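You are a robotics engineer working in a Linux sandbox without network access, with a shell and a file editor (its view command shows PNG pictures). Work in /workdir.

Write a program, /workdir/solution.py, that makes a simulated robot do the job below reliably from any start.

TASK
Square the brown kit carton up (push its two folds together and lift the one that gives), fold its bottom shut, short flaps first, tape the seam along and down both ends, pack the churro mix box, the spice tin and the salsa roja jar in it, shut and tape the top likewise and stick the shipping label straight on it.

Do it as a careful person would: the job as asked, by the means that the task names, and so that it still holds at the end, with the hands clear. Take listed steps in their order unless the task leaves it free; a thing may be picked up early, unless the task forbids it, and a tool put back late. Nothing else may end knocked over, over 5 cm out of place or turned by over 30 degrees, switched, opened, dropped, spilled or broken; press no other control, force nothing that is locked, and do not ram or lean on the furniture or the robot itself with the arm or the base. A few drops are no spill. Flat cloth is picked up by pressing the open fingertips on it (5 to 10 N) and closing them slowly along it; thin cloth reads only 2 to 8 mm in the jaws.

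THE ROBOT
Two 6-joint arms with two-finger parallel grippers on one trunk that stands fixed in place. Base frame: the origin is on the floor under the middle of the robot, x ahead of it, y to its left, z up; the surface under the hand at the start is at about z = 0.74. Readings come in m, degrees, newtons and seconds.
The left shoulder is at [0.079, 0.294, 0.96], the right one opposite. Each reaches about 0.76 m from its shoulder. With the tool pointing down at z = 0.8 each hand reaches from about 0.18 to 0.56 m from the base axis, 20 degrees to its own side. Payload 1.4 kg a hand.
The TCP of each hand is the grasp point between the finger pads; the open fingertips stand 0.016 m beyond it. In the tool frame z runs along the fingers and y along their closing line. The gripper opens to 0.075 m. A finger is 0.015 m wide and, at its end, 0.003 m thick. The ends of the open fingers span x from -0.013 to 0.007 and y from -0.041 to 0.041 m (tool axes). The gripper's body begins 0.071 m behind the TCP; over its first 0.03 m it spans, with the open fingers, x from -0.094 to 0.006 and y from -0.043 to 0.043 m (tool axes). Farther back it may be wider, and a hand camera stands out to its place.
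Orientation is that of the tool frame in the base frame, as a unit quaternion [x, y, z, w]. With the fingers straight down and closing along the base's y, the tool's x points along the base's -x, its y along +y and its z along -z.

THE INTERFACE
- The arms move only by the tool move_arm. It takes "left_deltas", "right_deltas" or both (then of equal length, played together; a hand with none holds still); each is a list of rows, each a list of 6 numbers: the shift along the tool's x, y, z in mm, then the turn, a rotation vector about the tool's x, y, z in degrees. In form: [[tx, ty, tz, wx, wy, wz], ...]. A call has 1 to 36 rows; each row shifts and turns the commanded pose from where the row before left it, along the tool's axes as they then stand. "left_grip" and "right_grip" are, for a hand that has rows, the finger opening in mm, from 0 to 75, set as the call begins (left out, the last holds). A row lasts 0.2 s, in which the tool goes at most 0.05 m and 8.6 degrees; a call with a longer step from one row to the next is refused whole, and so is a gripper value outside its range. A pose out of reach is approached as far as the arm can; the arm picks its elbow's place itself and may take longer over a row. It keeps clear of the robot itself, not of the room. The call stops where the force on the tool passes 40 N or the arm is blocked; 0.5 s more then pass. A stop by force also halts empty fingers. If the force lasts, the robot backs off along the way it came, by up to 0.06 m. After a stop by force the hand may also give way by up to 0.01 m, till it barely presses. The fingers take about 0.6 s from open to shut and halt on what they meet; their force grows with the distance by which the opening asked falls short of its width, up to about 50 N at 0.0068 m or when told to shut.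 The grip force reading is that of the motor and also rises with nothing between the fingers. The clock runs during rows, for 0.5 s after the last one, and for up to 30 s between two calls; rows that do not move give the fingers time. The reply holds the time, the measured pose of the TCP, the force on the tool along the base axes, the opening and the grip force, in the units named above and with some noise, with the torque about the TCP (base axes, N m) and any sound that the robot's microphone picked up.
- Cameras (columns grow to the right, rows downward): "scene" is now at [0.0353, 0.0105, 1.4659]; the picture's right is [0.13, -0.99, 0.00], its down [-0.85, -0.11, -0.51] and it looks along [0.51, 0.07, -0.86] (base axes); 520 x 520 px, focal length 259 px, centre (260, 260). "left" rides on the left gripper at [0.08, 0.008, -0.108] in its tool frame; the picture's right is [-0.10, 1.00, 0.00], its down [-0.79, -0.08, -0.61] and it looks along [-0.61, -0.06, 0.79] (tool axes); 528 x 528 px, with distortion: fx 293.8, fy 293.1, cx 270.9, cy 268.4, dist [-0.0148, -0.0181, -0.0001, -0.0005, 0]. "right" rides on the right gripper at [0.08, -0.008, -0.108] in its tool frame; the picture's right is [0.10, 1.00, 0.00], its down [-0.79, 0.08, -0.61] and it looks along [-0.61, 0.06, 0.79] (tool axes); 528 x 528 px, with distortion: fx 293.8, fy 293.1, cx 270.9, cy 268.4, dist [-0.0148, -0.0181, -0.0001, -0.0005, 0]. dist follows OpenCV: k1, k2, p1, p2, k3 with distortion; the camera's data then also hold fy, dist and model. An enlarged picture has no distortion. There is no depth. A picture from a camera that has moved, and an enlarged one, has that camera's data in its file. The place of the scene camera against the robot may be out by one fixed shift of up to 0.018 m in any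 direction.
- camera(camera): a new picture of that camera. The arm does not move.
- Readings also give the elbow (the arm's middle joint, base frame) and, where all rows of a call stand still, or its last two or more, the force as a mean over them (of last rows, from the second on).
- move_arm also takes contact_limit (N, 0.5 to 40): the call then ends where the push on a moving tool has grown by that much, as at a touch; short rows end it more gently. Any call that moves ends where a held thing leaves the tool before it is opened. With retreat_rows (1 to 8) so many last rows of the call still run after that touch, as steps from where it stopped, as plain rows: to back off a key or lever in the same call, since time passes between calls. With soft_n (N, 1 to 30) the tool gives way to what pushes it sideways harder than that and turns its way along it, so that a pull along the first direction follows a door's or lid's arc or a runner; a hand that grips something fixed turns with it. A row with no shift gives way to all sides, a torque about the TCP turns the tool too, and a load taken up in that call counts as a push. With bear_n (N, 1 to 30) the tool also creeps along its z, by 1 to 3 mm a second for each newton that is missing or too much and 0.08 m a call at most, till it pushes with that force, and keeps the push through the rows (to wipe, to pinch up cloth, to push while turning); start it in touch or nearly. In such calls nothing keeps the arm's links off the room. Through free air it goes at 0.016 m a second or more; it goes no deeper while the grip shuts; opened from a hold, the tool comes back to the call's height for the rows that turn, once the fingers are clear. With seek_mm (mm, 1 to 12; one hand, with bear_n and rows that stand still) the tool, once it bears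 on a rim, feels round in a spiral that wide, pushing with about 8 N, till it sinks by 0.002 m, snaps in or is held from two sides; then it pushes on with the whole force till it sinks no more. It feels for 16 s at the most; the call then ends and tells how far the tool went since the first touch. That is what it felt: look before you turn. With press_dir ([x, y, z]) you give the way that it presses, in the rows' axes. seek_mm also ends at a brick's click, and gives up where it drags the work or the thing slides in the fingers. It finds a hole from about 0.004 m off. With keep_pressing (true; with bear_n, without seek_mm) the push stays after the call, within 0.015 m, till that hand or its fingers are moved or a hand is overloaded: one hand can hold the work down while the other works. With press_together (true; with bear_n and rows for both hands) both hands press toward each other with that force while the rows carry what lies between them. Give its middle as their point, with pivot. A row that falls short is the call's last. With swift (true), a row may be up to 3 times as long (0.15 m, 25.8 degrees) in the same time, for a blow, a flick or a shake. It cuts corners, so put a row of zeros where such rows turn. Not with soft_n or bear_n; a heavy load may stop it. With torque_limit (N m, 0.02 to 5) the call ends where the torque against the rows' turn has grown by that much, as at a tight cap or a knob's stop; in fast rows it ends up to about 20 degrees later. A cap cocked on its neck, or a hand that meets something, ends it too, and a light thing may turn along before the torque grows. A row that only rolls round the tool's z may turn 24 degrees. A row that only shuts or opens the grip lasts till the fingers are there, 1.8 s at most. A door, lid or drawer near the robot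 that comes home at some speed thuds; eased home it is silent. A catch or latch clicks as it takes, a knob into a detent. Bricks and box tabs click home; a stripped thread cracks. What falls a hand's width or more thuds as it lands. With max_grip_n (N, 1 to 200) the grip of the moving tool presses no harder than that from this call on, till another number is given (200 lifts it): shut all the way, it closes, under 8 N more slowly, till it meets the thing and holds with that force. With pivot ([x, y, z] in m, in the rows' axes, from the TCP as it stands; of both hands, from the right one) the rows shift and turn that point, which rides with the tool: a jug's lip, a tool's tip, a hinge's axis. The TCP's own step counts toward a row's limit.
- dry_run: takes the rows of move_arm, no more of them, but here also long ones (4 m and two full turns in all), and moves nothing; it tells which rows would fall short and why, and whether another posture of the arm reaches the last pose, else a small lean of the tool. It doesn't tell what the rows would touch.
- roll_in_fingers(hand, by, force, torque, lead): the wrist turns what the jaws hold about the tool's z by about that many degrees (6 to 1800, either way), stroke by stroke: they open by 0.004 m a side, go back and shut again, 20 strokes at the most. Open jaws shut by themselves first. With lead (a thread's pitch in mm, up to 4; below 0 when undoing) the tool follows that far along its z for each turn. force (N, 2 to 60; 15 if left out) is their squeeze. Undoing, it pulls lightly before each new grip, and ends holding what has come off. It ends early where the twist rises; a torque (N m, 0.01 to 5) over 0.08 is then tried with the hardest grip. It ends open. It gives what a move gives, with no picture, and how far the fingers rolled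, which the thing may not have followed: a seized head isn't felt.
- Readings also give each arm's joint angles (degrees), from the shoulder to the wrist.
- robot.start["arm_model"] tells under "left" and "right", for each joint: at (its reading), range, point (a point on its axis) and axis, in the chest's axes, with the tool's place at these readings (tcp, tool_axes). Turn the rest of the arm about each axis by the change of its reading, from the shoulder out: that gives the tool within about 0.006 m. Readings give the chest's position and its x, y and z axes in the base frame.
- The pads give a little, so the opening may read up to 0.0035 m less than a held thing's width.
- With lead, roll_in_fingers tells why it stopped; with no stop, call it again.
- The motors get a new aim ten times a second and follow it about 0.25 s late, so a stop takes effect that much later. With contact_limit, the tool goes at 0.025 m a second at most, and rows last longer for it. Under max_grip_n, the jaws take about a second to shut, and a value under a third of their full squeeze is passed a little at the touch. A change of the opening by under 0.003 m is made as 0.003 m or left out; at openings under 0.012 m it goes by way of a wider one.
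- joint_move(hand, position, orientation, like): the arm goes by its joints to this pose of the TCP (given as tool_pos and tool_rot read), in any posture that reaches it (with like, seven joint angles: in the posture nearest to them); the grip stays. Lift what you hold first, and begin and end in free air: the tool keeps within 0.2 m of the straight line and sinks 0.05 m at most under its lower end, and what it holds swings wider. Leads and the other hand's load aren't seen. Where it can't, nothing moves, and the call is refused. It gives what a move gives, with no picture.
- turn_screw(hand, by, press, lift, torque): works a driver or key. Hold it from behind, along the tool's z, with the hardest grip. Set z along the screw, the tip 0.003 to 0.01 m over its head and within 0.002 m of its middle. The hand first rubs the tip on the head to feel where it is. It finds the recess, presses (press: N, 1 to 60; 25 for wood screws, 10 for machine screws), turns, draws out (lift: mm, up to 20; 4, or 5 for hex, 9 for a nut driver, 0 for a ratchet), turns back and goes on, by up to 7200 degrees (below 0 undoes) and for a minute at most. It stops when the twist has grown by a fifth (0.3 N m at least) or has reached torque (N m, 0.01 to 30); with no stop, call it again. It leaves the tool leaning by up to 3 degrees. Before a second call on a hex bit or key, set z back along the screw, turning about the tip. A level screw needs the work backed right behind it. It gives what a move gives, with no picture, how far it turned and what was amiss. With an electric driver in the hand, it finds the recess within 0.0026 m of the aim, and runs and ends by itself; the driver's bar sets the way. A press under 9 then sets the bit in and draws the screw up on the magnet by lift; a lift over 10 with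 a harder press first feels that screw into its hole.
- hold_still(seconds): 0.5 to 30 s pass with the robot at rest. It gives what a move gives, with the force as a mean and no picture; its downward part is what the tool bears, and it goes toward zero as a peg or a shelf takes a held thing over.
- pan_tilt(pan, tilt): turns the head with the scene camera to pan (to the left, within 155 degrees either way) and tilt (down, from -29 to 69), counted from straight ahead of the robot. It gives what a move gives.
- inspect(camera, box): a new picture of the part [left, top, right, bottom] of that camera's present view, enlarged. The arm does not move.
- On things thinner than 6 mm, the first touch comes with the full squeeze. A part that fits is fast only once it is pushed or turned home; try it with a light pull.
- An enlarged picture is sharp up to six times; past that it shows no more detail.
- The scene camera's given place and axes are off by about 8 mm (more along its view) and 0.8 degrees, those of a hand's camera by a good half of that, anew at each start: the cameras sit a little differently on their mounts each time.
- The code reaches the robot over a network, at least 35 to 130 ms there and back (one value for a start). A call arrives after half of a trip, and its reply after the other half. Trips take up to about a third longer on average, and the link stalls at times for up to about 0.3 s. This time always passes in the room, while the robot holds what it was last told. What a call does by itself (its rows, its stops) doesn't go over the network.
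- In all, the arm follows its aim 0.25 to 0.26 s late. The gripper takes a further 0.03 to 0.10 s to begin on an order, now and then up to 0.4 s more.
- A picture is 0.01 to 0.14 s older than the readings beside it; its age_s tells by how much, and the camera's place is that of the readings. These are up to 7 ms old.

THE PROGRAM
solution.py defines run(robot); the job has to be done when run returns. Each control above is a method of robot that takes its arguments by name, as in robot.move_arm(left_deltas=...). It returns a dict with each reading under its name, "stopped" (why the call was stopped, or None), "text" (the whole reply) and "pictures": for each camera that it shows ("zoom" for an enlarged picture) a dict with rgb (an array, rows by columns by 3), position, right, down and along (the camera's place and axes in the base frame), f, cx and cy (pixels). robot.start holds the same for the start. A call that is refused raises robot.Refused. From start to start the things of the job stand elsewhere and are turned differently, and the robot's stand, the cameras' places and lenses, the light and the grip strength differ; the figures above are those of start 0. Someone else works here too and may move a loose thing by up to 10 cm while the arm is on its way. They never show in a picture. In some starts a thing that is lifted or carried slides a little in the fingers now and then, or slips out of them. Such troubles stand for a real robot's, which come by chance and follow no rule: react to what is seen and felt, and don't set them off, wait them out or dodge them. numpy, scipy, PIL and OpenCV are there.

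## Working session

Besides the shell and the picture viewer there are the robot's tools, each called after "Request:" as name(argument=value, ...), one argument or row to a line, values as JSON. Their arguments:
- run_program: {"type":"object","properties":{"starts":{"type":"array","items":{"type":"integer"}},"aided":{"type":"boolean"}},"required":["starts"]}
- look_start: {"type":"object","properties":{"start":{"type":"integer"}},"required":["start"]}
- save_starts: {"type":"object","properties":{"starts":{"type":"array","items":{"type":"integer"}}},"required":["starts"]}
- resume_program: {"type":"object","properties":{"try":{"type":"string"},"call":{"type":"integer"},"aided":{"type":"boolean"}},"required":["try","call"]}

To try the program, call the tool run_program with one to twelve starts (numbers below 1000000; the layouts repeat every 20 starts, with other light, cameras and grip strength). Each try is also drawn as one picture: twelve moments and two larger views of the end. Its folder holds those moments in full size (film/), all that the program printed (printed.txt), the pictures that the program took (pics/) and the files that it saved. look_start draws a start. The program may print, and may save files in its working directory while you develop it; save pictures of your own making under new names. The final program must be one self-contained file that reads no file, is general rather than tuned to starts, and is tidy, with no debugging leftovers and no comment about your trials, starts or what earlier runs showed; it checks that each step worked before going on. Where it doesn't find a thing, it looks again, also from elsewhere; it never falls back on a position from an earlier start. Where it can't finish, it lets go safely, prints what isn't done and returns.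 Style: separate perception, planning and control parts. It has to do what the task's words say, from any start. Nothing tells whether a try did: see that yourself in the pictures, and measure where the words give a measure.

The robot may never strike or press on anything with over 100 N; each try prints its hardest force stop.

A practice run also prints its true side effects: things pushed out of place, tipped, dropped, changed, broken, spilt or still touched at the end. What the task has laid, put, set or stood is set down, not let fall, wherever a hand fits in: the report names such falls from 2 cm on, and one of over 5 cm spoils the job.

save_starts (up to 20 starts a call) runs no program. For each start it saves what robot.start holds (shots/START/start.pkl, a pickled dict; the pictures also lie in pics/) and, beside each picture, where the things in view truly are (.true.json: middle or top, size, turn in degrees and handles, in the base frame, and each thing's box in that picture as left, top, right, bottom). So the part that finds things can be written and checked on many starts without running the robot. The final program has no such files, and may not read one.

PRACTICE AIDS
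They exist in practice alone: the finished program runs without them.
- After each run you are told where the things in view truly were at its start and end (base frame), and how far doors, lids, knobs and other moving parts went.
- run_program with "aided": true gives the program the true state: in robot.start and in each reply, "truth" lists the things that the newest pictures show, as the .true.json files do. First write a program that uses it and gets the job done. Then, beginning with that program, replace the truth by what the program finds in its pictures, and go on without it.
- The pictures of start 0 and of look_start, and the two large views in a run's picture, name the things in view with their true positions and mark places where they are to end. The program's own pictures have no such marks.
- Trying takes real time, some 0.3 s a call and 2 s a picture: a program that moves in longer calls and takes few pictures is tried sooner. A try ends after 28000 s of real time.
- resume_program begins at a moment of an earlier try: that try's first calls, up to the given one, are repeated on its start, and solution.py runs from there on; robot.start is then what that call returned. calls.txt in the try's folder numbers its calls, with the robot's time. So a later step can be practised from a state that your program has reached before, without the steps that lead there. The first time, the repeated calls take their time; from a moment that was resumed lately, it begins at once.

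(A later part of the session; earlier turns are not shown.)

```bash
cd /workdir; cat src/70_bench.py src/56_packing.py src/90_run.py
```

```text
# ======================================================================================
# Control: keeping track of the things on the table, and carrying them
# ======================================================================================

SURE, LIKELY = .4, .3  # the least fits at which a thing counts as seen
NEAR, FAR = (.02, .02, 8), (.12, .12, 30)


def planned(plan, score, what):
    if score <= -9:
        raise Failure(f"no way to {what}")
    return plan


class Bench:
    def __init__(self, robot):
        self.room = Room()
        self.rig = Rig(robot, self.room)
        self.table = None
        self.carton = None
        self.poses, self.homes = {}, {}
        self.packed = {}  # poses in the carton
        self.lost = set()

    def rest(self, *hands):
        goals = {hand: rest_pose(hand) for hand in hands if gap(self.rig.tool(hand), rest_pose(hand))[0] > .04}
        if goals:
            self.rig.travel(goals)

    def idle_hands(self):
        return [hand for hand in HANDS if self.rig.idle(hand)]

    def overview(self):
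        return [self.rig.view("scene", CORNERS * [.3, .24, .04] + [.5, y, TABLE + .04]) for y in (.25, -.17, -.6)]

    def survey(self):
        """Finds all things and calibrates the arms and cameras on them."""
        rig, room = self.rig, self.room
        room.solids["unknown"] = UNKNOWN
        rig.face_table()
        rig.travel({hand: rest_pose(hand) for hand in HANDS}, dict.fromkeys(HANDS, OPEN))
        views = self.overview()
        self.table, (carton, fit) = find_table(views), find_flat_carton(views)
        if fit < .15:
            raise Failure("the flat carton is not to be seen")
        carton = carton.place
        found = {name: find_thing(views, name, whereabouts(name, carton, self.table)) for name in SHAPES}
        looks = [look_poses(hand, apply(planar(*carton, TABLE), [.075 - .11 * SIDE[hand], 0, 0]), room.without(), 5)
                 for hand in HANDS]
        for poses in zip(*looks):
            rig.travel(dict(zip(HANDS, poses)))
            views += [rig.view(hand) for hand in HANDS]
        calibration, carton, places, share = calibrate(views, carton, {n: p for n, (p, q) in found.items() if q > SURE})
        if share < .6:
            raise Failure("the cameras do not agree on the things' places")
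        rig.recalibrate(calibration)
        self.table = find_table(views[:3])
        room.solids[LEAFLET] = leaflet_solids(find_leaflet(views[:3], carton)[0])
        self.note_carton(Carton(carton, corner=FLAT))
        self.poses = {}
        for name, place in places.items():
            self.confirm(name, views, resting(name, *place))
        for name in sorted(set(SHAPES) - set(self.poses)):
            self.find(name, whereabouts(name, carton, self.table), views)
        room.solids["feeder"] = [solid(self.poses[LABEL], FEEDER_SIZE, FEEDER_MIDDLE)]
        del room.solids["unknown"]

    def note(self, name, T):
        self.poses[name], self.room.solids[name] = T, thing_solids(name, T)
        self.lost.discard(name)

    def note_carton(self, carton):
        self.carton, self.room.solids["carton"] = carton, sheets(carton.faces())

    def look_from(self, hand, target):
        rig = self.rig
        rig.travel({hand: look_poses(hand, target, self.room.without(), 1, rig.body(OTHER[hand]))[0]}, {hand: OPEN})
        return rig.view(hand)

    def sight_carton(self, *guesses, hand=None):
        """The best fit of the carton in a new view, near the guesses or else far around them; the first is favoured."""
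        middle = self.carton.T[:3, 3]
        views = [self.look_from(hand, middle) if hand else self.rig.view("scene", middle + CORNERS * [.2, .25, .1])]
        fits = [fit_carton(views, guess, NEAR) for guess in guesses]
        if max(fit for _, fit in fits) < .5:
            fits += [fit_carton(views, guess, FAR) for guess in guesses]
        carton, fit = fits[np.argmax([fit + .04 * (k % len(guesses) == 0) for k, (_, fit) in enumerate(fits)])]
        skews = (-7, 7) if fit < .5 and carton.loose and carton.corner > 70 else ()
        return max([(carton, fit)] + [fit_carton(views, carton.but(corner=carton.corner + skew), NEAR) for skew in skews],
                   key=lambda found: found[1])

    def see_carton(self, *other_guesses):
        """Measures the carton; if need be with the idle hands out of the way, and then with their cameras."""
        found = self.sight_carton(self.carton, *other_guesses)
        for hand in [None] * bool(self.idle_hands()) + self.idle_hands()[::-1]:
            if found[1] < SURE:
                self.rest(*set(self.idle_hands()) - {hand})
                found = max(found, self.sight_carton(self.carton, *other_guesses, hand=hand), key=lambda found: found[1])
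        if found[1] > LIKELY:
            self.note_carton(found[0])
        return found[1] > LIKELY

    def expect_carton(self):
        """Makes sure that the carton has stayed in its place while the hands came to it."""
        carton, fit = self.sight_carton(self.carton)
        if fit > SURE and carton.off(self.carton.place) > .016:
            self.note_carton(carton)
            raise Failure("the carton is not where it was")

    def confirm(self, name, views, T):
        """Whether the views show the thing about at this pose; if so, its true pose is noted."""
        place, fit = fit_thing(views, name, place_of(T), (.012, .012, 8))
        if fit > SURE:
            self.note(name, resting(name, *place))
        return fit > SURE

    def find(self, name, where=None, views=()):
        """Looks for a thing with the scene camera, then with the idle hands from above."""
        where = where or on_table(self.table)
        others = [apply(T, ROLL * (other == GUN)) for other, T in self.poses.items()
                  if other != name and other in self.room.solids]

        def allowed(x, y):
            return np.all([where(x, y)] + [np.hypot(x - p[0], y - p[1]) > .035 for p in others], 0)

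        if not views:
            self.rest(*self.idle_hands())
        views = list(views) or self.overview()
        lookouts = [(hand, np.array([self.table[0] + depth, SIDE[hand] * y, TABLE]))
                    for hand in sorted(self.idle_hands(), reverse=name == GUN)
                    for depth, y in ((.15, .15), (.25, .05), (.15, .35 if hand == LEFT else .5))]
        for hand, target in [(None, None)] + lookouts:
            if hand:
                self.rest(*set(self.idle_hands()) - {hand})
                views.append(self.look_from(hand, target))
            place, fit = max((find_thing(some, name, allowed) for some in (views, views[-1:])), key=lambda found: found[1])
            if fit > SURE:
                return self.note(name, resting(name, *place))
        raise Failure(f"the {name} is not to be seen")

    def take(self, hand, name, grasp):
        """Picks a thing up; false, after a new look for it, if it is not where it was or is missed."""
        rig, believed = self.rig, self.poses[name]
        rig.travel({hand: backed(believed @ grasp, APPROACH)}, {hand: OPEN})
        if not self.confirm(name, [rig.view(hand)], believed):
            self.find(name)
            moved = place_of(self.poses[name]) - place_of(believed)
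            moved[2] = wrap(moved[2], {GUN: 360, JAR: 1}.get(name, 180))
            if np.linalg.norm(moved[:2]) > .015 or abs(moved[2]) > 10:
                return False
            self.note(name, resting(name, *(place_of(believed) + moved)))
            rig.travel({hand: backed(self.poses[name] @ grasp, APPROACH)}, {hand: OPEN})
        at = self.poses[name] @ grasp
        rig.stroke({hand: [backed(at, .045), at]}, wait=.2)
        if gap(rig.tool(hand), at)[0] < .012:
            rig.grip({hand: 0}, max_grip_n=SQUEEZES[name])
            if abs(rig.widths[hand] - gripped_width(name)) < .006:
                del self.room.solids[name]
                self.homes.setdefault(name, self.poses[name])
                rig.loads[hand] = Load(name, inv(rig.tool(hand)) @ self.poses[name], WEIGHTS[name], ROLL * (name == GUN))
                rig.stroke({hand: [shifted(at, (.05 if name == GUN else .02) * Z)]})
                return True
        rig.grip({hand: OPEN}, max_grip_n=200)
        rig.stroke({hand: [backed(at, APPROACH)]})
        self.find(name)
        return False

    def put(self, hand, goal):
        """Sets what the hand holds down at the goal and backs away."""
        rig, load = self.rig, self.rig.loads[hand]
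        at = goal @ inv(load.T)
        rig.travel({hand: shifted(at, (.04 if load.name == GUN else .02) * Z)})
        rig.stroke({hand: [shifted(at, -.002 * Z)]}, speed=.08)
        if not rig.holds(hand):
            raise Failure(f"the {load.name} has slipped out of the fingers")
        rig.loads[hand] = None
        rig.stroke({hand: [at]})
        rig.grip({hand: OPEN}, max_grip_n=200)
        self.note(load.name, resting(load.name, *place_of(rig.tool(hand) @ load.T)))
        rig.stroke({hand: [backed(at, APPROACH)]}, speed=.2)
        if not self.confirm(load.name, [rig.view(hand)], self.poses[load.name]):
            self.find(load.name)

    def carry(self, name, choose, hands=HANDS):
        """Carries a thing to the best of the goals; choose() gives these and their costs."""
        for _ in range(3):
            hand, grasp, goal = plan_transfer(name, self.poses[name], *choose(), self.room.without(name), hands)
            self.rest(*set(self.idle_hands()) - {hand})
            if self.take(hand, name, grasp):
                return self.put(hand, goal)
        raise Failure(f"the {name} could not be picked up")

    def back_off(self):
        """Draws the hands back from whatever they touch, each the way that gains it most room."""
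        rig, solids = self.rig, self.room.without()
        for hand in HANDS:
            if rig.loads[hand] and not rig.holds(hand):
                self.lost.add(rig.loads[hand].name)
                rig.loads[hand] = None
            if not rig.loads[hand] and rig.openings[hand] < rig.widths[hand] - .0015:
                rig.grip({hand: min(rig.widths[hand] + .015, OPEN)}, max_grip_n=200)
        rig.relax()
        for hand in 4 * sorted(HANDS, key=lambda hand: bool(rig.loads[hand])):
            T = rig.tool(hand)
            ways = unit([Z, -T[:3, 2], Z - T[:3, 2], Z - T[:3, 2] + SIDE[hand] * Y - X, Z + SIDE[hand] * Y, Z + X])
            q, margin = inverse(hand, np.array([T] + [shifted(T, .04 * way) for way in ways]))
            body = arm_balls(hand, q, rig.balls(hand))
            rooms = np.minimum([clearance(*body, solids), apart(body, rig.body(OTHER[hand])) - .01], .04)
            gains = np.where(margin > 0, rooms.min(0) + rooms.sum(0), -1)
            if rooms[:, 0].min() < .025 and gains[1:].max() > -1:
                rig.stroke({hand: [shifted(T, .04 * ways[gains[1:].argmax()])]}, speed=.08, heedless=True)

    def let_go(self):
        """Frees the hands, sets down what they hold and takes them to their rests."""
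        self.back_off()
        self.rest(*self.idle_hands())
        for hand in HANDS:
            load = self.rig.loads[hand]
            if load and load.name != LABEL:
                self.put(hand, self.poses[load.name])
        self.rest(*HANDS)


# ======================================================================================
# Planning: packing and labelling
# ======================================================================================

FLOOR = 2 * BOARD + .004  # the height at which goods are let go

# The least and the most x, y, yaw, roll and pitch at which each of the goods is let go, in the carton's plan.
# Only the tin is low enough to lie where the short flaps swing down.
SLOTS = {BOX: ((0, -.042, 178, 0, -4), (0, -.032, 182, 22, 6)),
         TIN: ((.058, .03, 170, -22, -4), (.062, .04, 188, 0, 9)),
         JAR: ((-.018, .026, 150, -22, -6), (-.013, .04, 210, 0, 9))}


def improve(score, values, low, high, rounds=5, count=30):
    """A random search from each row of values on; gives the best values and their scores."""
    random = np.random.default_rng(0)
    for k in range(rounds):
        steps = random.normal(0, .4 * .6 ** k, (len(values), count, len(low))) * np.subtract(high, low)
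        steps[:, 0] = 0
        trials = np.clip(values[:, None] + steps, low, high)
        scores = score(trials)
        values = trials[np.arange(len(values)), scores.argmax(1)]
    return values, scores.max(1)


def symmetries(name):
    return np.array([planar(0, 0, yaw, 0) for yaw in range(0, 360, 30 if name == JAR else 180)])


def in_carton(carton, name, values, height):
    """Poses of one of the goods for values (..., 5) as in SLOTS, with its lowest edge at the height."""
    T = np.zeros(values.shape[:-1] + (4, 4))
    T[..., :3, :3] = Rotation.from_euler("ZXY", values[..., 2:].reshape(-1, 3), degrees=True).as_matrix().reshape(T[..., :3, :3].shape)
    T[..., :2, 3], T[..., 2, 3], T[..., 3, 3] = values[..., :2], height + np.abs(T[..., 2, :3]) @ GOODS[name] / 2, 1
    return carton.ground @ T


def resting_in(name, T):
    """Where in the carton's plan a thing comes to lie that is let go at the pose T."""
    return planar(T[0, 3], T[1, 3] - .025 * T[1, 2], azimuth(T[:3, 0]), 2 * BOARD + GOODS[name][2] / 2)


def packing_room(carton, name, poses, grips, beside):
    """How much room the left hand and the thing have; touching other goods matters less than touching the carton."""
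    faces = carton.faces()
    boards = sheets(np.concatenate([faces[:4], faces[5::2]]))
    q, margin = inverse(LEFT, poses @ grips)
    hand = arm_balls(LEFT, q, hand_balls(gripped_width(name) + .008))
    outline = np.unique(SHAPES[name][0].reshape(-1, 3).round(4), axis=0)
    thing = outline @ np.swapaxes(poses[..., :3, :3], -1, -2) + poses[..., None, :3, 3]
    soft = np.minimum(clearance(thing, 0, boards + beside), clearance(*hand, beside))
    return np.minimum(np.minimum(clearance(*hand, boards), soft + .005), (margin - 4) / 300)


def plan_packing_grasps(carton, name, beside):
    """The best grasps on one of the goods, and the room that each leaves in the carton."""
    reach = (GOODS[name][0] - GOODS[name][1]) / 2 * .95
    grips = np.array([pose([x, 0, GOODS[name][2] / 2 - .02 + .016 * cos(lean)], frame(-Z, X) @ rot(Y, lean))
                      for lean in range(-45, 10, 9) for x in sorted({-reach, 0, reach})])
    low, high = SLOTS[name]
    rooms = improve(lambda v: packing_room(carton, name, in_carton(carton, name, v, FLOOR), grips[:, None], beside),
                    np.tile(np.mean(SLOTS[name], 0), (len(grips), 1)), low, high)[1]
    best = [k for k in np.argsort(-rooms)[:3 if name == JAR else 6] if rooms[k] > min(.004, rooms.max() - .002)]
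    return grips[best], rooms[best]


def roominess(carton):
    return min(.006, *(plan_packing_grasps(carton, name, [])[1][0] for name in (BOX, JAR)))


def packing_picks(name, poses, grips, rooms, solids):
    """Scores (poses, symmetries, grips) for picking one of the goods up with each packing grasp."""
    turned = symmetries(name)[:, None] @ grips
    picks = handling(LEFT, poses, turned.reshape(-1, 4, 4), solids).reshape(len(poses), len(turned), -1)
    return graded(np.minimum(picks, .4), -100 * rooms)


def plan_packing_way(carton, name, grip, beside):
    """Tool poses from the carton's floor up to above its flaps."""
    low, high = np.array(SLOTS[name])
    values, way = np.mean(SLOTS[name], 0)[None], []
    for rise, play in ((0, 0), (.022, 1), (.05, 1), (.08, 1), (.115, 1), (.15, .5), (.19, 0)):
        def score(trials):
            room = packing_room(carton, name, in_carton(carton, name, trials, FLOOR + rise), grip, beside)
            return np.minimum(room, .025) - np.abs(trials - values[:, None]) @ [.02, .02, 2e-5, 2e-5, 2e-5]

        values = improve(score, values, low, high, count=50)[0]
        way.append(in_carton(carton, name, values[0], FLOOR + rise) @ grip)
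        low, high = values[0] + play * np.outer([-1, 1], [.012, .014, 6, 9, 4])
    return np.array(way)


PINCH, PINCH_GAP = np.array([0, -.042, 0]), .02  # where the fingertips meet on the label's overhang
TAPPING = 7.


def plan_label(label, carton, solids):
    """The left hand's pinch, the label's pose in it and on the carton, the way to lay it and the right hand's taps on it."""
    boards = sheets(carton.faces())
    styles = np.array(list(itertools.product(range(-60, 61, 15), (-1, 1), (0, 10, 20, 30))))
    flat = np.array([placed(rot(Z, yaw) @ frame(Y, side * X), fingertip(), PINCH + .02 * sin(yaw) * X) for yaw, side, _ in styles])
    pinches = flat @ np.array([about(fingertip(), X, -side * pitch) for _, side, pitch in styles])
    strokes = label @ np.stack([pinches @ pose(-.045 * Z), pinches, pose(.07 * Z) @ pinches], 1)
    picks = graded(merit(LEFT, strokes, hand_balls(PINCH_GAP), solids + boards, .005), np.abs(styles) @ [.004, 0, .012])
    best = -9, None
    for side, tilt in itertools.product((-1, 1), (28, 35, 42)):
        spot = carton.lid @ planar(0, side * (FLANK - LABEL_SIZE[0] / 2 - .006), -90, BOARD)
        arc = [spot @ pose([0, ahead, up]) @ about(PINCH, X, -tilt) for ahead, up in ((.025, .11), (.025, .07), (.009, .04), (0, .011))]
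        layings = np.array(arc) @ flat[:, None]
        scores = graded(np.minimum(merit(LEFT, layings, hand_balls(.008), solids + boards, .004), picks + 1), tilt / 100 - picks)
        k = scores.argmax()
        if scores[k] > best[0]:
            best = scores[k], (pinches[k], inv(flat[k]), spot, layings[k])
    if best[1] is None:
        return None, -9
    spot, laying = best[1][2:]
    styles = np.array(list(itertools.product((0, 15, 30, 45), (-1, 1))))
    axes = np.array([carton.lid[:3, :3] @ rot(Y, lean) @ frame(-Z, side * X) for lean, side in styles])
    taps = at_tips(axes[:, None], apply(spot, [(0, y, 0) for y in np.linspace(.046, -.046, 5)]))
    merits = touching(RIGHT, approached(taps, .03 * Z), [boards], solids, .056)
    room = apart(arm_balls(RIGHT, inverse(RIGHT, taps[:, 0])[0], hand_balls(.04)), arm_balls(LEFT, inverse(LEFT, laying[-1])[0], hand_balls(0)))
    taps, score = pick(taps, np.minimum(merits, room / .03 - .3), styles[:, 0] / 150)
    return (*best[1], taps), min(best[0], score)


def run(robot):
    job = Job(robot)
    steps = job.steps()
    try:
        while steps:
            job.attempt(*steps[0][1:])
            steps.pop(0)
    except (Failure, robot.Refused) as failure:
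        print(f"Stopped because {failure}. Not done:", "; ".join(step[0] for step in steps))
    for ending in (job.let_go, job.return_gun, job.let_go):
        try:
            ending()
        except (Failure, robot.Refused) as failure:
            print(f"Could not tidy up: {failure}")
```

```bash
cd /workdir; cat src/58_places.py src/52_handling.py src/20_things.py
```

```text
# ======================================================================================
# Planning: where on the table each part of the job is done
# ======================================================================================

DRIFT = np.array([-.003, .018, -1])  # of the carton's place as it is squared


def plan_with(plan, *arguments, solids, gun):
    """A plan that keeps off the gun if it can."""
    result, score = plan(*arguments, solids + gun)
    return result if score > .1 else plan(*arguments, solids)[0]


def standing_sweep(lying, goal, solids, gun):
    hand, poses = plan_with(plan_standing, lying, goal, solids=solids, gun=gun)
    return Swept([(hand, poses, LEADING_GAP)], [lying, goal, lying.but(place=goal.place)])


def laying_sweep(start, lying, solids, gun):
    poses, lengthwise, width = plan_with(plan_turning, start, lying, -90, solids=solids, gun=gun)
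    return Swept([(hand, [shifted(T, -SIDE[hand] * off * along) for T, along in zip(poses[hand], lengthwise) for off in (0, .03)],
                   width * (hand == LEFT)) for hand in HANDS], [start, lying])


class Places:
    """The carton's places for each part of the job, and what is swept over before and after the bottom is taped."""

    def __init__(self, flat, table, solids, gun):
        front, self.flat = table[0], flat.place
        self.taping = np.array([max(.445, front + .105), -.14, -88])
        self.labelling = [self.taping, self.taping + [0, -.05, 20], self.taping + [0, -.075, 3], self.taping + [0, .065, 3]]
        packings = [Carton((x, y, -90), ON_BOTTOM) for y in (-.035, -.06, -.01) for x in {max(x, front + .1) for x in (.4, .37)}]
        self.packing = max(packings, key=lambda carton: 5 * roominess(carton) + carton.place[0] / 100
                           + min(clearance(surface_points(carton.faces()), 0, solids[1:]), .055)).place
        self.folding = [self.taping, self.taping + [-.01, .005, 3], *(np.array([self.packing[0], y, yaw]) for y, yaw in ((-.1, -80), (-.1, -70), (-.16, -75)))]

        def turning_over(place):
            lying = Carton(place, short=90, long=90)
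            scores = plan_turning(lying.but(stance=ON_FLAPS), lying, -90, solids)[1], self.upright(lying, solids)[1]
            return min(*scores, .4) - 3 * lying.off(self.taping)

        shifts = [(0, 0, 0), (0, -.015, -5), (0, .015, -1), (0, -.05, -5), (-.03, -.05, -7), (-.03, -.08, -11), (0, -.085, -9)]
        self.turning = max((np.maximum(self.taping + shift, [front + .1, -1, -180]) for shift in shifts), key=turning_over)

        def ranked(places, obstacles, cost):
            plans = [(score - 1.5 * flat.off(place) - .1 * (flat.off(place) > 0) - cost(place), np.array(place), styles, score)
                     for place, (styles, score) in zip(places, plan_squaring(places, table, obstacles))]
            return sorted(plans, key=lambda plan: -plan[0])

        def unwieldy(place):
            return -np.mean([np.clip(self.upright(Carton(place + DRIFT + shift), solids)[1], -1.5, .5) for shift in (0, [-.012, 0, 4])])

        def cramped(place):
            return 12 * max(.425 - place[0] + .0045 * (place[2] + 95), 0) + 4 * max(place[1] + .08, 0)

        grid = itertools.product(np.arange(.37, .51, .03), np.arange(-.23, .02, .03), (-108, -102, -95, -88))
        best = ranked([flat.place, *grid], solids, cramped)[:16]
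        costs = {tuple(plan[1]): unwieldy(plan[1]) for plan in best}
        plans = ranked(list(costs), solids, lambda place: costs[place] + .4) + ranked(list(costs), solids + gun, costs.get)
        rank, self.squaring, styles, self.squaring_score = max(plans, key=lambda plan: plan[0])
        if rank < -3:
            raise Failure("there is no place to square the carton")
        self.early = Swept([(hand, poses, 0) for hand, poses in squaring_strokes(flat.but(place=self.squaring), styles).items()],
                           [flat.but(place=place) for place in sliding_way(flat, self.squaring, solids)])
        lying = Carton(self.squaring + DRIFT)
        self.early += standing_sweep(lying, self.upright(lying, solids)[0], solids, gun) + Swept(cartons=[Carton(self.taping, ON_FLAPS)])
        self.late = self.turning_over_sweep(solids, [])

    def upright(self, lying, solids):
        """Where best to stand the lying carton on its far end, and the score for that."""
        others = [(self.packing[0], y, yaw) for y, yaw in ((-.1, -80), (-.04, -78), (-.1, -70), (-.16, -75), (-.05, -68))]
        plans = []
        for place in [self.taping if lying.loose else self.packing, *others]:
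            goal = Carton(place, ON_FLAPS if lying.loose else ON_BOTTOM)
            plans.append((goal, plan_standing(lying, goal, solids)[1] - .15 * bool(plans)))
            if plans[-1][1] > .55:
                break
        return max(plans, key=lambda plan: plan[1])

    def turning_over_sweep(self, solids, gun):
        lying = Carton(self.turning, short=90, long=90)
        return (laying_sweep(lying.but(stance=ON_FLAPS), lying, solids, gun) + standing_sweep(lying, self.upright(lying, solids)[0], solids, gun)
                + Swept(cartons=[Carton(self.packing, ON_BOTTOM)]))


# ======================================================================================
# Planning: looking, picking and placing
# ======================================================================================

EYE, SIGHT = np.array([.08, 0, -.108]), unit([-.27, 0, 1])  # the hand camera and its freest line of sight
APPROACH = .07
WEIGHTS = {BOX: 1.4, TIN: .7, JAR: 1.4, GUN: 4.5, LABEL: 0}
SQUEEZES = {BOX: 12, TIN: 12, JAR: 15, GUN: 200}


def look_poses(hand, target, solids, count, other=None):
    """Poses on the hand's own side, clear of the other arm, from which it sees the target, with the wrist set most differently."""
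    random = np.random.default_rng(0)
    sights = unit(random.normal(0, .5, (1200, 3)) * [1, 1, 0] - Z)
    poses = np.array([placed(frame(sight, heading(random.uniform(0, 360))) @ frame(SIGHT, X).T, EYE,
                             target - random.uniform(.32, .45) * sight) for sight in sights])
    poses = poses[SIDE[hand] * (poses[:, 1, 3] - target[1]) > 0]
    poses = poses[merit(hand, poses[:, None], hand_balls(OPEN), solids, .04) > .9]
    if other and len(poses):
        poses = poses[apart(arm_balls(hand, inverse(hand, poses)[0], hand_balls(OPEN)), other) > .05]
    if len(poses) < count:
        raise Failure(f"the {hand} hand finds no place to look from")
    wrists = inverse(hand, poses)[0][:, 3:] * [1, 1, .6]
    chosen = [np.linalg.norm(wrists - wrists.mean(0), axis=1).argmin()]
    while len(chosen) < count:
        chosen.append(np.linalg.norm(wrists[:, None] - wrists[chosen], axis=-1).min(1).argmax())
    return poses[sorted(chosen, key=lambda k: wrists[k, 2])]


def gun_grasp(side, lean, roll=0):
    """A grasp on the gun's handle; side 1 has the hand's camera toward the roller."""
    return pose([.04, 0, -.004], rot(X, roll) @ rot(Y, -lean) @ frame(-Z, side * X))


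def grasps(name):
    """Tool poses on a thing, in its frame, and how much each is disliked."""
    if name == GUN:
        choices = [(gun_grasp(side, lean, roll), abs(lean) / 150 + abs(roll) / 25)
                   for side in (-1, 1) for lean in range(-20, 61, 10) for roll in (0, -8, 8, -16, 16)]
    else:
        height = .023 - GOODS[name][2] / 2
        choices = [(pose(height * Z, frame(-Z, heading(yaw)) @ rot(X, roll) @ rot(Y, lean)), abs(lean) / 150 + abs(roll) / 25)
                   for yaw in range(0, 360, 20 if name == JAR else 180) for roll in ((0,) if name == JAR else (-10, 0, 10))
                   for lean in (-45, -30, -15, 0, 12, 24)]
    return np.array([grasp for grasp, _ in choices]), np.array([dislike for _, dislike in choices])


def handling(hand, poses, grips, solids):
    """The merit (poses, grips) of taking or leaving a thing at each pose with each grasp."""
    at = (poses[:, None] @ grips).reshape(-1, 4, 4)
    strokes = np.stack([at, at @ pose(-APPROACH * Z), pose(.04 * Z) @ at], 1)
    return merit(hand, strokes, hand_balls(OPEN), solids, .012).reshape(len(poses), len(grips))


def plan_transfer(name, start, goals, costs, solids, hands=HANDS):
    """The best hand, grasp and goal for carrying a thing from start to one of the goals."""
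    grips, dislikes = grasps(name)
    picks = {hand: handling(hand, start[None], grips, solids)[0] for hand in hands}
    order, best, plan = np.argsort(costs)[:500], -np.inf, None
    for first, hand in itertools.product(range(0, len(order), 25), hands):
        some = order[first:first + 25]
        usable = np.flatnonzero((picks[hand] > 0) & (picks[hand] - dislikes - costs[some[0]] > best))
        if len(usable):
            merits = np.minimum(handling(hand, goals[some], grips[usable], solids), picks[hand][usable])
            scores = np.where(merits > 0, merits - dislikes[usable] - costs[some, None], -np.inf)
            goal, grip = np.unravel_index(scores.argmax(), scores.shape)
            if scores.max() > best:
                best, plan = scores.max(), (hand, grips[usable[grip]], goals[some[goal]])
    if plan is None:
        raise Failure(f"no way to carry the {name}")
    return plan


def balls_at(name, poses):
    balls = thing_balls(name, np.eye(4))
    return balls[:, :3] @ np.swapaxes(poses[..., :3, :3], -1, -2) + poses[..., None, :3, 3], balls[:, 3]


def free_places(name, near, table, solids, swept, reach=.4):
    """Poses on the table at which a thing is clear of the obstacles and of all that will pass."""
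    front, left, right = table
    step, yaws = {GUN: (.04, range(0, 360, 15)), JAR: (.015, [0])}.get(name, (.02, range(0, 360, 30)))
    poses = np.array([resting(name, x, y, yaw) for x in np.arange(front + .04, .68, step) for y in np.arange(left - .04, right, -step)
                      if np.hypot(x - near[0], y - near[1]) < reach for yaw in yaws])
    middles, radii = balls_at(name, poses)
    keep = ((middles[..., :2] - radii[:, None] > [front + .01, right + .01]) & (middles[..., 1:2] + radii[:, None] < left - .01)).all((1, 2))
    keep[keep] = swept.distance(middles[keep], radii) > .012
    keep[keep] = clearance(middles[keep], radii, solids) > .015
    return poses[keep]


class Swept:
    """What will pass over the table: the arms on their strokes (hand, poses, opening), and the carton."""

    def __init__(self, strokes=(), cartons=()):
        self.strokes, self.cartons = list(strokes), list(cartons)

    def __add__(self, other):
        return Swept(self.strokes + other.strokes, self.cartons + other.cartons)

    @staticmethod
    def cells(points):
        return np.round((points[..., :2] - GRID[0, 0, :2]) / GRID_STEP).astype(int)

    def arms(self, wider=0.):
        return [arm_balls(hand, inverse(hand, np.array(poses))[0], hand_balls(width + wider)) for hand, poses, width in self.strokes]

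    def distance(self, middles, radii):
        """How far a thing of these balls (..., n, 3) lies from all that passes lower than its top."""
        top, free = (middles[..., 2] + radii).max(initial=TABLE) + .01, np.ones(GRID.shape[:2], np.uint8)
        for passing, sizes in self.arms(.03):
            sections = sizes ** 2 - np.maximum(passing[..., 2] - top, 0) ** 2
            for (i, j), section in zip(self.cells(passing[sections > 0]), sections[sections > 0]):
                cv2.circle(free, (int(j), int(i)), int(np.sqrt(section) / GRID_STEP + .5), 0, -1)
        for carton in self.cartons:
            cv2.fillConvexPoly(free, cv2.convexHull(self.cells(carton.faces().reshape(-1, 3))[:, ::-1].astype(np.int32)), 0)
        cells = np.clip(self.cells(middles), 0, np.array(free.shape) - 1)
        return (cv2.distanceTransform(free, cv2.DIST_L2, 5)[cells[..., 0], cells[..., 1]] * GRID_STEP - radii).min(-1)

    def room(self, name, poses):
        """The distance of a thing at each of these poses (..., 4, 4)."""
        return self.distance(*balls_at(name, poses))

    def hits(self, name, T):
        return (Swept(cartons=self.cartons).room(name, T) < .004
                or any(clearance(*balls, thing_solids(name, T)).min() < .003 for balls in self.arms()))


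# ======================================================================================
# The things of the job
# ======================================================================================

TABLE = .74

# Carton frame: origin in the middle, x along the seam, y toward the top flaps, z toward the back wall.
LENGTH, BREADTH, BOARD, FLAP = .22, .15, .0037, .075
LONG_HINGE, SHORT_HINGE = .0507, .047
END = LENGTH / 2 + BOARD
FLANK = BREADTH / 2 + BOARD
LID = LONG_HINGE + BOARD
WALLS = "front", "right", "back", "left"


def carton_panels(corner=90., folds=None):
    """Outer faces (n, 4, 3) of the four walls, then the flaps; folds maps (end, wall) to a flap's angle."""
    slant = BREADTH / 2 * np.array([cos(corner), 0, sin(corner)])
    posts = [-LENGTH / 2 * X - slant, LENGTH / 2 * X - slant, LENGTH / 2 * X + slant, -LENGTH / 2 * X + slant]
    walls, flaps = [], []
    for k, wall in enumerate(WALLS):
        along = unit(posts[(k + 1) % 4] - posts[k])
        out = np.cross(Y, along)
        a, b = posts[k], posts[(k + 1) % 4]
        hinge = (SHORT_HINGE if k % 2 else LONG_HINGE) * Y
        walls.append(np.array([a - hinge, b - hinge, b + hinge, a + hinge]) + BOARD * out)
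        a, b = a + .0035 * along, b - .0035 * along
        for end in (-1, 1):
            angle = (folds or {}).get((end, wall), 0)
            reach = FLAP * (end * Y * cos(angle) - out * sin(angle))
            face = BOARD * (out * cos(angle) + end * Y * sin(angle))
            flaps.append(np.array([a, b, b + reach, a + reach]) + end * hinge + face)
    return np.array(walls + flaps)


FLAT = 2.  # the corner angle of the carton as it is delivered
LYING, ON_FLAPS, ON_BOTTOM = "lying", "on its open flaps", "on its shut bottom"
SHORT, LONG = ("left", "right"), ("front", "back")


class Carton:
    """The carton on the table. Lying, its place is that of its front wall; standing, end 1 is whichever is up.

    short and long are the angles of the flaps at end 1, base is that of all flaps at the other end.
    """

    def __init__(self, place, stance=LYING, corner=90., short=0., long=0., base=0.):
        self.place, self.stance, self.corner = np.array(place, float), stance, corner
        self.short, self.long = np.broadcast_to(short, 2), np.broadcast_to(long, 2)
        self.base = 90. if stance == ON_BOTTOM else base
        self.loose = self.base < 45 and self.long.min() < 45
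        self.ground = planar(*place, TABLE)  # x along the seam, to the robot's right
        if stance == LYING:
            self.T = self.ground @ pose(BOARD * Z + BREADTH / 2 * np.array([cos(corner), 0, sin(corner)]))
        else:
            self.T = self.ground @ pose((LID if stance == ON_BOTTOM else LONG_HINGE + FLAP) * Z, rot(X, 90))
        self.lid = planar(*place, self.T[2, 3] + LONG_HINGE)

    def but(self, **changes):
        state = {name: getattr(self, name) for name in ("place", "stance", "corner", "short", "long", "base")}
        return Carton(**{**state, **changes})

    def faces(self):
        folds = {(1, wall): angle for wall, angle in zip(SHORT + LONG, (*self.short, *self.long))}
        folds.update({(-1, wall): self.base for wall in WALLS})
        return apply(self.T, carton_panels(self.corner, folds))

    def off(self, place):
        """How far it is from a place; a degree counts as two millimetres."""
        return np.linalg.norm((self.place - place) * [1, 1, .002])


def block(size, middle=(0, 0, 0)):
    """The faces of a box."""
    faces = [(0, 1, 3, 2), (4, 5, 7, 6), (0, 1, 5, 4), (2, 3, 7, 6), (0, 2, 6, 4), (1, 3, 7, 5)]
    return (CORNERS * size / 2 + middle)[np.array(faces)]


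def drum(radius, height, middle=(0, 0, 0), sides=16):
    """An upright cylinder made of rectangles."""
    rim = np.array([radius * heading(360 * k / sides) for k in range(sides)]) + middle
    a, b, up = rim, np.roll(rim, -1, 0), height / 2 * Z
    lid = np.stack([a, b, np.roll(a, sides // 2, 0), np.roll(b, sides // 2, 0)], 1)[:sides // 2] + up
    return np.concatenate([np.stack([a - up, b - up, b + up, a + up], 1), lid])


BOX, TIN, JAR, GUN, LABEL, LEAFLET = "churro mix box", "spice tin", "salsa roja jar", "tape gun", "label", "leaflet"
GOODS = {BOX: np.array([.105, .052, .038]), TIN: np.array([.08, .05, .032]), JAR: np.array([.054, .054, .041])}

# Gun frame: origin in the middle of the handle, x toward the roller, y toward the roll's side.
ROLLER, ROLLER_RADIUS = np.array([.235, -.035, 0]), .012
ROLL = np.array([.132, .026, 0])
HUB, HUB_RADIUS = ROLL + .025 * Z, .036  # the red disc in the roll

# Label frame: y along the long side; the end at -y overhangs the feeder.
LABEL_SIZE = np.array([.076, .114, 0])
FEEDER_SIZE, FEEDER_MIDDLE = np.array([.12, .118, .075]), np.array([0, .026, -.0375])

LEAFLET_SIZE, LEAFLET_LEAN = (.42, .3), 15

# What each thing looks like (faces in its own frame), and the height of that frame when it rests.
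SHAPES = {
    BOX: (block(GOODS[BOX] - .0015), TABLE + .019),
    TIN: (block(GOODS[TIN] - [.002, .002, .005]), TABLE + .016),
    JAR: (drum(.0265, .037, .001 * Z), TABLE + .0205),
    GUN: (np.concatenate([block(np.array([.128, .021, .03]), .007 * X), drum(HUB_RADIUS, 0, HUB)[16:]]), TABLE + .029),
    LABEL: (block(LABEL_SIZE)[4:5], TABLE + .075),
}


def resting(name, x, y, yaw):
    return planar(x, y, yaw, SHAPES[name][1])


def place_of(T):
    return np.array([T[0, 3], T[1, 3], azimuth(T[:3, 0])])


def gripped_width(name):
    return (.022 if name == GUN else GOODS[name][1]) - .001
```

```bash
cd /workdir; cat lib/harness.py; cat /tmp/ed.py; cat /tmp/f2.py; cat tt dd build.sh; cat dev/full.py dev/y4.py
```

```text
"""dev harness: logging, checkpoints for resume"""
import os,re,sys,time,pickle,contextlib,traceback,glob
import numpy as np, cv2
from core import *
np.set_printoptions(precision=3,suppress=True,linewidth=200)
class Spy:
    def __init__(s,robot,n=0): s.r=robot;s.start=robot.start;s.Refused=robot.Refused;s.n=n;s.truth={};s.clock=0;s.see(robot.start)
    seen={}
    def odd(s,l):
        k=re.sub(r'[-\d.]+','',l)[:40];s.seen[k]=s.seen.get(k,0)+1
        if s.seen[k]<=2 or 'heard' in l: print(f'[{s.n}]  text:',l[:150])
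    def see(s,rep):
        s.clock=rep.get('clock',s.clock)
        t=rep.get('truth') or []
        if isinstance(t,dict): t=t.get('things',[])
        for x in t: s.truth[x['name']]=x
    def __getattr__(s,name):
        f=getattr(s.r,name)
        def call(**k):
            try: rep=f(**k)
            finally: s.n+=1
            s.see(rep)
            if rep.get('stopped'): print('  !stopped',name,rep['stopped'])
            if name=='dry_run' and 'other arm' in rep['text']: print(f'[{s.n}]  crowded',[f.name for f in traceback.extract_stack()][-5:-3],re.findall(r'row \d+: [^;)]*',rep['text'])[:1])
            elif name in('move_arm','joint_move','hold_still'):
                for l in rep['text'].splitlines():
                    if 'heard' in l and 'rip' not in l or not re.match(r'\s*(left|right|clock|chest|head|heard|pic|scene|truth|stopped|time|$)',l,re.I): s.odd(l)
            return rep
        return call
SPY=None;DRY=False
def start_no():
    m=re.search(r'start(\d+)',os.getcwd());return int(m.group(1)) if m else -1
def say(*a): print(f'[{SPY.n} {SPY.clock:.0f}s]',*a)
def save(job,tag):
    r=job.rig.robot;job.rig.robot=None
    pickle.dump((job,SPY.n,SPY.truth),open(f'ck_{tag}.pkl','wb'));job.rig.robot=r
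def load(path):
    job,SPY.n,SPY.truth=pickle.load(open(path,'rb'));job.rig.robot=SPY
    if not hasattr(job.rig,'routes'): job.rig.routes={h:[] for h in HANDS}
    if not hasattr(job,'taped'): job.taped=0;job.labelled=False;job.rig.shares=dict.fromkeys(HANDS,1.)
    if DRY:
        m=SPY.r;m.job=job;Bench.belief=lambda b:b.carton and b.carton.faces();rig=job.rig;m.T={h:rig.tool(h) for h in HANDS};m.th.update(job.poses);m.w=dict(rig.widths)
        for h,l in rig.loads.items(): m.held[h]=l and (l.name,l.T)
        rig.calibration=Calibration();rig.commanded=dict(m.T);rig.read(m.reply());rig.scene=m.start['pictures']['scene']
    elif 'left_tool_pos' in SPY.start: job.rig.read(SPY.start)
    return job
def snap(job,p,r=.2,tag=''):
    v=job.rig.view('scene',CORNERS*r*[1,1,.5]+p);cv2.imwrite(f'snap_{SPY.n:03d}{tag}.png',v.rgb[...,::-1]);return v
def tr(name,*keys):
    t=SPY.truth.get(name)
    return t and [t.get(k) for k in keys or ('centre','yaw','tilt')]
def flaps(end):
    return [SPY.truth.get(f'brown kit carton {w} {end} flap',{}).get('now') for w in WALLS]
def corner():
    for k,t in SPY.truth.items():
        if 'left wall' in k: return t['now']
        if 'back wall' in k: return 180-t['now']
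def main(robot,body):
    global SPY
    SPY=Spy(robot)
    with open('log.txt','w',buffering=1) as f, contextlib.redirect_stdout(f):
        try: body(SPY)
        except Exception: traceback.print_exc(limit=-4,file=f)
        say('end')
TRACE=None
def n0(v): return '['+' '.join('%.0f'%x if x is not None else '-' for x in v)+']'
def trace(job):
    """logs every move to trace.txt"""
    global TRACE,JOB
    JOB=job;keep_views()
    TRACE=open('trace.txt','a',buffering=1);send=Rig.send
    def logged(rig,commands,*a,**k):
        names=[f.name for f in traceback.extract_stack()[:-1] if f.name not in('send','logged','main','run','<module>')][-3:]
        try: send(rig,commands,*a,**k)
        finally:
            G=job.carton.ground[:3,:3] if job.carton else np.eye(3);t=''
            for h in [h for h in HANDS if h in commands or rig.aims[h].force.any()]:
                A=rig.aims[h];t+=f" {h[0].upper()}{'' if rig.shares[h]==1 else '*%.2f'%rig.shares[h]} lag{n0((apply(rig.tool(h),A.at)-apply(A.T,A.at))@G*1e3)} F{n0(np.array(rig.reply[h+'_contact_force'])@G)} w{rig.widths[h]*1e3:.0f}"
            c=tr('brown kit carton');end='top' if job.carton and job.carton.stance==ON_BOTTOM else 'bottom'
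            snd=' '.join(re.findall(r'[^.\n]*(?:heard|ound:|microphone)[^.\n]*',rig.reply['text']))
            if c: t+=f" | {n0(np.array(c[0])*1e3)} {c[1]:.0f} {c[2]} c{corner() or 0:.0f} {n0(flaps(end))}"
            print(f"{SPY.n} {SPY.clock:.0f}s {'/'.join(names)}{t} {snd} {rig.reply['stopped'] or ''}",file=TRACE)
            if 'lay_label' in names and LEFT in commands and not DRY and 'shift' not in names and 'rest' not in names:
                print('   label',tr('shipping label','centre','yaw','tilt'),'tip',n0(apply(rig.tool(LEFT),fingertip())*1e3),file=TRACE)
                rig.view(LEFT);rig.view('scene',apply(rig.tool(LEFT),CORNERS*.1))
    Rig.send=logged
def hsnap(job,hand,tag='h'): cv2.imwrite(f'snap_{SPY.n+1:03d}{tag}.png',job.rig.view(hand).rgb[...,::-1])
def true_carton(job):
    t=tr('brown kit carton')
    if not t: return job.carton
    c=job.carton;yaw=c.place[2]+wrap(t[1]-c.place[2],180);p=np.array(t[0])[:2]
    n=heading(yaw+90)[:2];p=p+.077*n*np.sign((c.place[:2]-p)@n);return c.but(place=(p[0],p[1],yaw))
def true_gun(job):
    """corrects the load pose by the truth (gun not flat)"""
    rig=job.rig;g=SPY.truth['red tape gun'];T=rig.tool(RIGHT)@rig.loads[RIGHT].T;h,c=apply(inv(T),[g['handles'][0],g['centre']])
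    a=unit([.094,.017,0]);b=unit(c-h);ax=np.cross(a,b);D=pose(h,turn(np.degrees(ax)));say('gun error',n0(h*1e3),n0(np.degrees(ax)));rig.loads[RIGHT].T=rig.loads[RIGHT].T@D
def look_at(hand,target,facing,solids,other,dist=(.45,.65)):
    r=np.random.default_rng(0);S=unit(r.normal(0,1,(20000,3)));S=S[(S@facing<-.25)&(S[:,2]<-.1)&(S[:,0]<.35)]
    P=np.array([placed(frame(s,unit(r.normal(0,1,3)))@frame(unit([-.7,0,.79]),X).T,EYE,target-r.uniform(*dist)*s) for s in S]);m=merit(hand,P[:,None],hand_balls(OPEN),solids,.03);P,S=P[m>.5],S[m>.5]
    d=apart(arm_balls(hand,inverse(hand,P)[0],hand_balls(OPEN)),other);k=np.argmax(np.minimum(d,.05)*20-.5*np.abs(S@facing+.65));say('look',S[k],d[k]);return P[k]
def hzoom(job,hand,p,r):
    rig=job.rig
    if not hasattr(rig,'hv') or hand not in rig.hv: rig.hv={hand:rig.view(hand)}
    v=rig.hv[hand];v.readings=dict(rig.readings);v.T=rig.calibration.camera_pose(v);uv=v.project(np.array([p]))[0];d=np.linalg.norm(p-v.T[:3,3]);k=int(293*r/d);uv=np.clip(uv,k,527-k)
    pic=rig.robot.inspect(camera=hand,box=[int(uv[0]-k),int(uv[1]-k),int(uv[0]+k),int(uv[1]+k)])['pictures']['zoom'];cv2.imwrite(f'snap_{SPY.n:03d}h.png',pic['rgb'][...,::-1])
def watch(job):
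    """logs the roller's steps"""
    for name in ('bear','sight'):
        def wrapd(r,*a,f=getattr(Roller,name),name=name,**k):
            out=f(r,*a,**k);rig=r.rig;c=r.carton;G=rig.tool(RIGHT)@rig.loads[RIGHT].T;g=SPY.truth.get('red tape gun');t=''
            if g:
                tc=true_carton(job);h,m=np.array(g['handles'][0]),np.array(g['centre']);d=m-apply(G,[.094,.017,0]);t=n0(apply(inv(tc.lid),apply(G,ROLLER)+d+(d-(h-G[:3,3]))*1.4)*1e3)+' box'+n0((tc.place-c.place)*[1e3,1e3,1])
            say(name,n0(np.multiply(a,[1e3,1,1][:len(a)])),'%.0f'%(1e3*(out or 0)),'RIP'*rig.heard('rip'),'at',n0(apply(inv(c.lid),apply(G,ROLLER)+r.error(G))*1e3),'true',t,'F',n0(rig.exerted(RIGHT)@c.lid[:3,:3]),'e',n0(r.error(G)@c.lid[:3,:3]*1e3));return out
        setattr(Roller,name,wrapd)
def ends(job):
    rig=job.rig;c=job.carton
    for h in HANDS:
        rig.travel({h:look_at(h,apply(c.lid,[-END*SIDE[h],0,-.02]),-SIDE[h]*c.lid[:3,0],job.room.without(),rig.body(OTHER[h]),(.25,.4))},{h:OPEN});hsnap(job,h,h[0]);job.rest(h)
    snap(job,c.lid[:3,3])

def keep_views():
    """saves each view with its pose and the truth, for offline vision work"""
    view=Rig.view
    def logged(rig,*a,**k):
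        v=view(rig,*a,**k)
        if not DRY: pickle.dump((dict(camera=v.camera,T=v.T,K=v.K,dist=v.dist,mount=v.mount,readings=v.readings,clear=v.clear.astype(bool),png=cv2.imencode('.png',v.rgb)[1]),SPY.truth,
            [f.name for f in traceback.extract_stack()[:-1]][-4:],JOB and (JOB.carton,JOB.poses)),open(f'view_{SPY.n:03d}.pkl','wb'))
        return v
    Rig.view=logged
JOB=None
def get_view(path):
    d,truth,names,state=pickle.load(open(path,'rb'));K=d['K']
    v=View(d['camera'],dict(rgb=cv2.imdecode(d['png'],1),f=K[0,0],fy=K[1,1],cx=K[0,2],cy=K[1,2],dist=d['dist']),d['T'])
    v.clear=d['clear'].astype(np.float32);v.mount=d['mount'];v.readings=d['readings'];v.truth=truth;v.names=names;v.state=state;return v

TN={BOX:BOX,TIN:TIN,JAR:JAR,GUN:'red tape gun',LABEL:'shipping label'}
def true_place(job):
    """true place of the carton in the program's convention, and its tilt"""
    t=tr('brown kit carton')
    if not t: return None
    if t[0][2]<.76: return np.array([*t[0][:2],t[1]])
    if job.carton.stance==LYING: return np.array([*t[0][:2],job.carton.place[2]+wrap(t[1]-job.carton.place[2],180)])
    return true_carton(job).place
def spy_on(job):
    """logs failures, sightings and picks"""
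    def wrap_(cls,name,after):
        f=getattr(cls,name)
        def g(s,*a,**k):
            out=f(s,*a,**k);after(s,out,*a);return out
        setattr(cls,name,g)
    def sighted(b,out,*a):
        c,fit=out;t=true_place(b);who=[f.name for f in traceback.extract_stack()[:-2] if f.name not in('g','attempt','see_carton','main','body','run','<module>','h')][-2:]
        say(' see','/'.join(who),'%.2f'%fit,c.stance[:9],n0(c.place*[1e3,1e3,1]),'c%.0f'%c.corner,n0([*c.short,*c.long]),'err',t is not None and n0((c.place-t)*[1e3,1e3,1]),'c%.0f'%(corner() or 0),n0(flaps('top' if c.stance==ON_BOTTOM else 'bottom')))
    def confirmed(b,out,name,*a):
        t=SPY.truth.get(TN[name]);p=place_of(b.poses[name]) if name in b.poses else np.zeros(3)
        say(' confirm',name[:5],out,n0(p*[1e3,1e3,1]),t and n0([*((p[:2]-(t['handles'][0] if name==GUN else t['centre'])[:2])*1e3),wrap(p[2]-t['yaw'],180)*(name!=JAR)]))
    wrap_(Job,'label_on_carton',lambda b,o:say(' label at',o is not None and n0(o*[1e3,1e3,1]),tr('shipping label','centre','yaw','tilt')));wrap_(Bench,'sight_carton',sighted);wrap_(Bench,'confirm',confirmed);wrap_(Bench,'find',lambda b,o,n,*a:confirmed(b,'found',n))
    init=Failure.__init__
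    def failed(e,*a):
        init(e,*a);who=[f.name for f in traceback.extract_stack()[:-1] if f.name not in('g','attempt','main','body','run','<module>','send','logged')][-4:]
        if who[-1]!='find_route': say('FAIL','/'.join(who),str(a[0])[:110])
    Failure.__init__=failed
def whole(robot,resume=None,first=0,last=99):
    Bench.belief=lambda b:b.carton and b.carton.faces()
    b=load(resume) if resume else Job(robot)
    trace(b);watch(b);spy_on(b)
    if DRY: robot.r.job=b
    try:
        for k,step in list(enumerate(b.steps()))[first:last]:
            b.attempt(*step[1:]);say('DONE',k,step[0]);save(b,str(k))
            if k in(3,8,9) and not DRY: snap(b,b.carton.lid[:3,3],.16)
    except Failure: traceback.print_exc(limit=-3,file=sys.stdout)
    if last==99:
        b.let_go()
        if GUN in b.homes: b.return_gun()
        b.let_go()
        if b.carton.stance==ON_BOTTOM and not DRY: ends(b)
    return b
def sub(path, old, new):
    path='/workdir/src/'+[f for f in __import__('os').listdir('/workdir/src') if f.startswith(path)][0]
    s=open(path).read(); assert s.count(old)==1,(path,old[:60],s.count(old)); open(path,'w').write(s.replace(old,new))
def cut(path, start, end, new):
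    path='/workdir/src/'+[f for f in __import__('os').listdir('/workdir/src') if f.startswith(path)][0]
    s=open(path).read(); assert s.count(start)==1,(path,start,s.count(start)); a=s.index(start); b=s.index(end,a+1); open(path,'w').write(s[:a]+new+s[b:])
import glob,re,sys
for f in sorted(glob.glob('runs/%s_start*/trace.txt'%sys.argv[1])):
    L=open(f).read().splitlines()
    groups=[];cur=[]
    for i,l in enumerate(L):
        if 'shut_long_flaps/fold' in l: cur.append(l)
        elif cur: groups.append((cur,l));cur=[]
    for g,nxt in groups:
        def p(l):
            m={h:re.search(h+r'(?:\*[\d.]+)? lag\[([^\]]*)\] F\[[^\]]*\] w(\d+)',l) for h in 'LR'}
            fl=re.search(r'c\d+ \[([^\]]*)\]',l).group(1).split()
            return {h:m[h] and list(map(int,m[h].group(1).split())) for h in 'LR'},{h:m[h] and int(m[h].group(2)) for h in 'LR'},fl
        try: a=[p(l) for l in g]
        except Exception as e: continue
        top='792]' in g[0] or '793]' in g[0]
        h='L' if a[0][1]['L']==0 and not 'grip' in L[L.index(g[0])-1] else 'R'
        fa=(0 if h=='R' else 2) if top else (2 if h=='R' else 0)
        try: print(f[14:-10],g[0].split()[0],'T' if top else 'b',h,'w%s'%a[0][1]['L'],' '.join('%s:%d,%d'%(x[2][fa],x[0][h][1],x[0][h][2]) for x in a[1:] if x[0][h])[:125],'->',p(nxt)[0][h],p(nxt)[2][fa])
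        except Exception as e: print(f,e)
#!/bin/sh
# ./tt RUN START FROM TO : trace lines
awk -v a=$3 -v b=$4 '$1>=a && $1<=b' runs/$1_start$2/trace.txt | sed 's/stopped in row/ROW/; s/; the commanded.*//; s/shut_long_flaps/slf/; s/overbend_short_flaps/over/; s/fold_short_flaps/fsf/; s/\/stroke//' | cut -d' ' -f1,3- | cut -c1-${W:-165}
#!/bin/sh
# dry runs, two at a time; prints failures and totals
cd /workdir; ./build.sh ${SCRIPT:-dev/full.py}
printf '%s\n' "$@" | xargs -P2 -I{} sh -c 'timeout 400 python dry.py {} > /tmp/d{}.txt 2>&1'
for s in "$@"; do grep -E "${PAT:-^==|FAIL|Error|core.py|False \[|found}" /tmp/d$s.txt | cut -c1-170 | head -${N:-12}; done
#!/bin/sh
/workdir/mk.sh
( echo "import sys; sys.path.insert(0,'/workdir/lib')"; echo "from harness import *"; cat $1; echo; echo "def run(robot): main(robot, body)" ) > /workdir/solution.py
def body(robot): whole(robot)
def body(robot):
    b=load('/workdir/runs/035_start16/ck_1.pkl')
    b.places=Places(b.carton.but(corner=FLAT),b.table,b.fixtures(),b.room.solids[GUN]);say(b.places.squaring,b.places.turning,b.places.upright(b.carton,b.fixtures())[1])
    save(b,'x');whole(robot,'ck_x.pkl',2,11)
```

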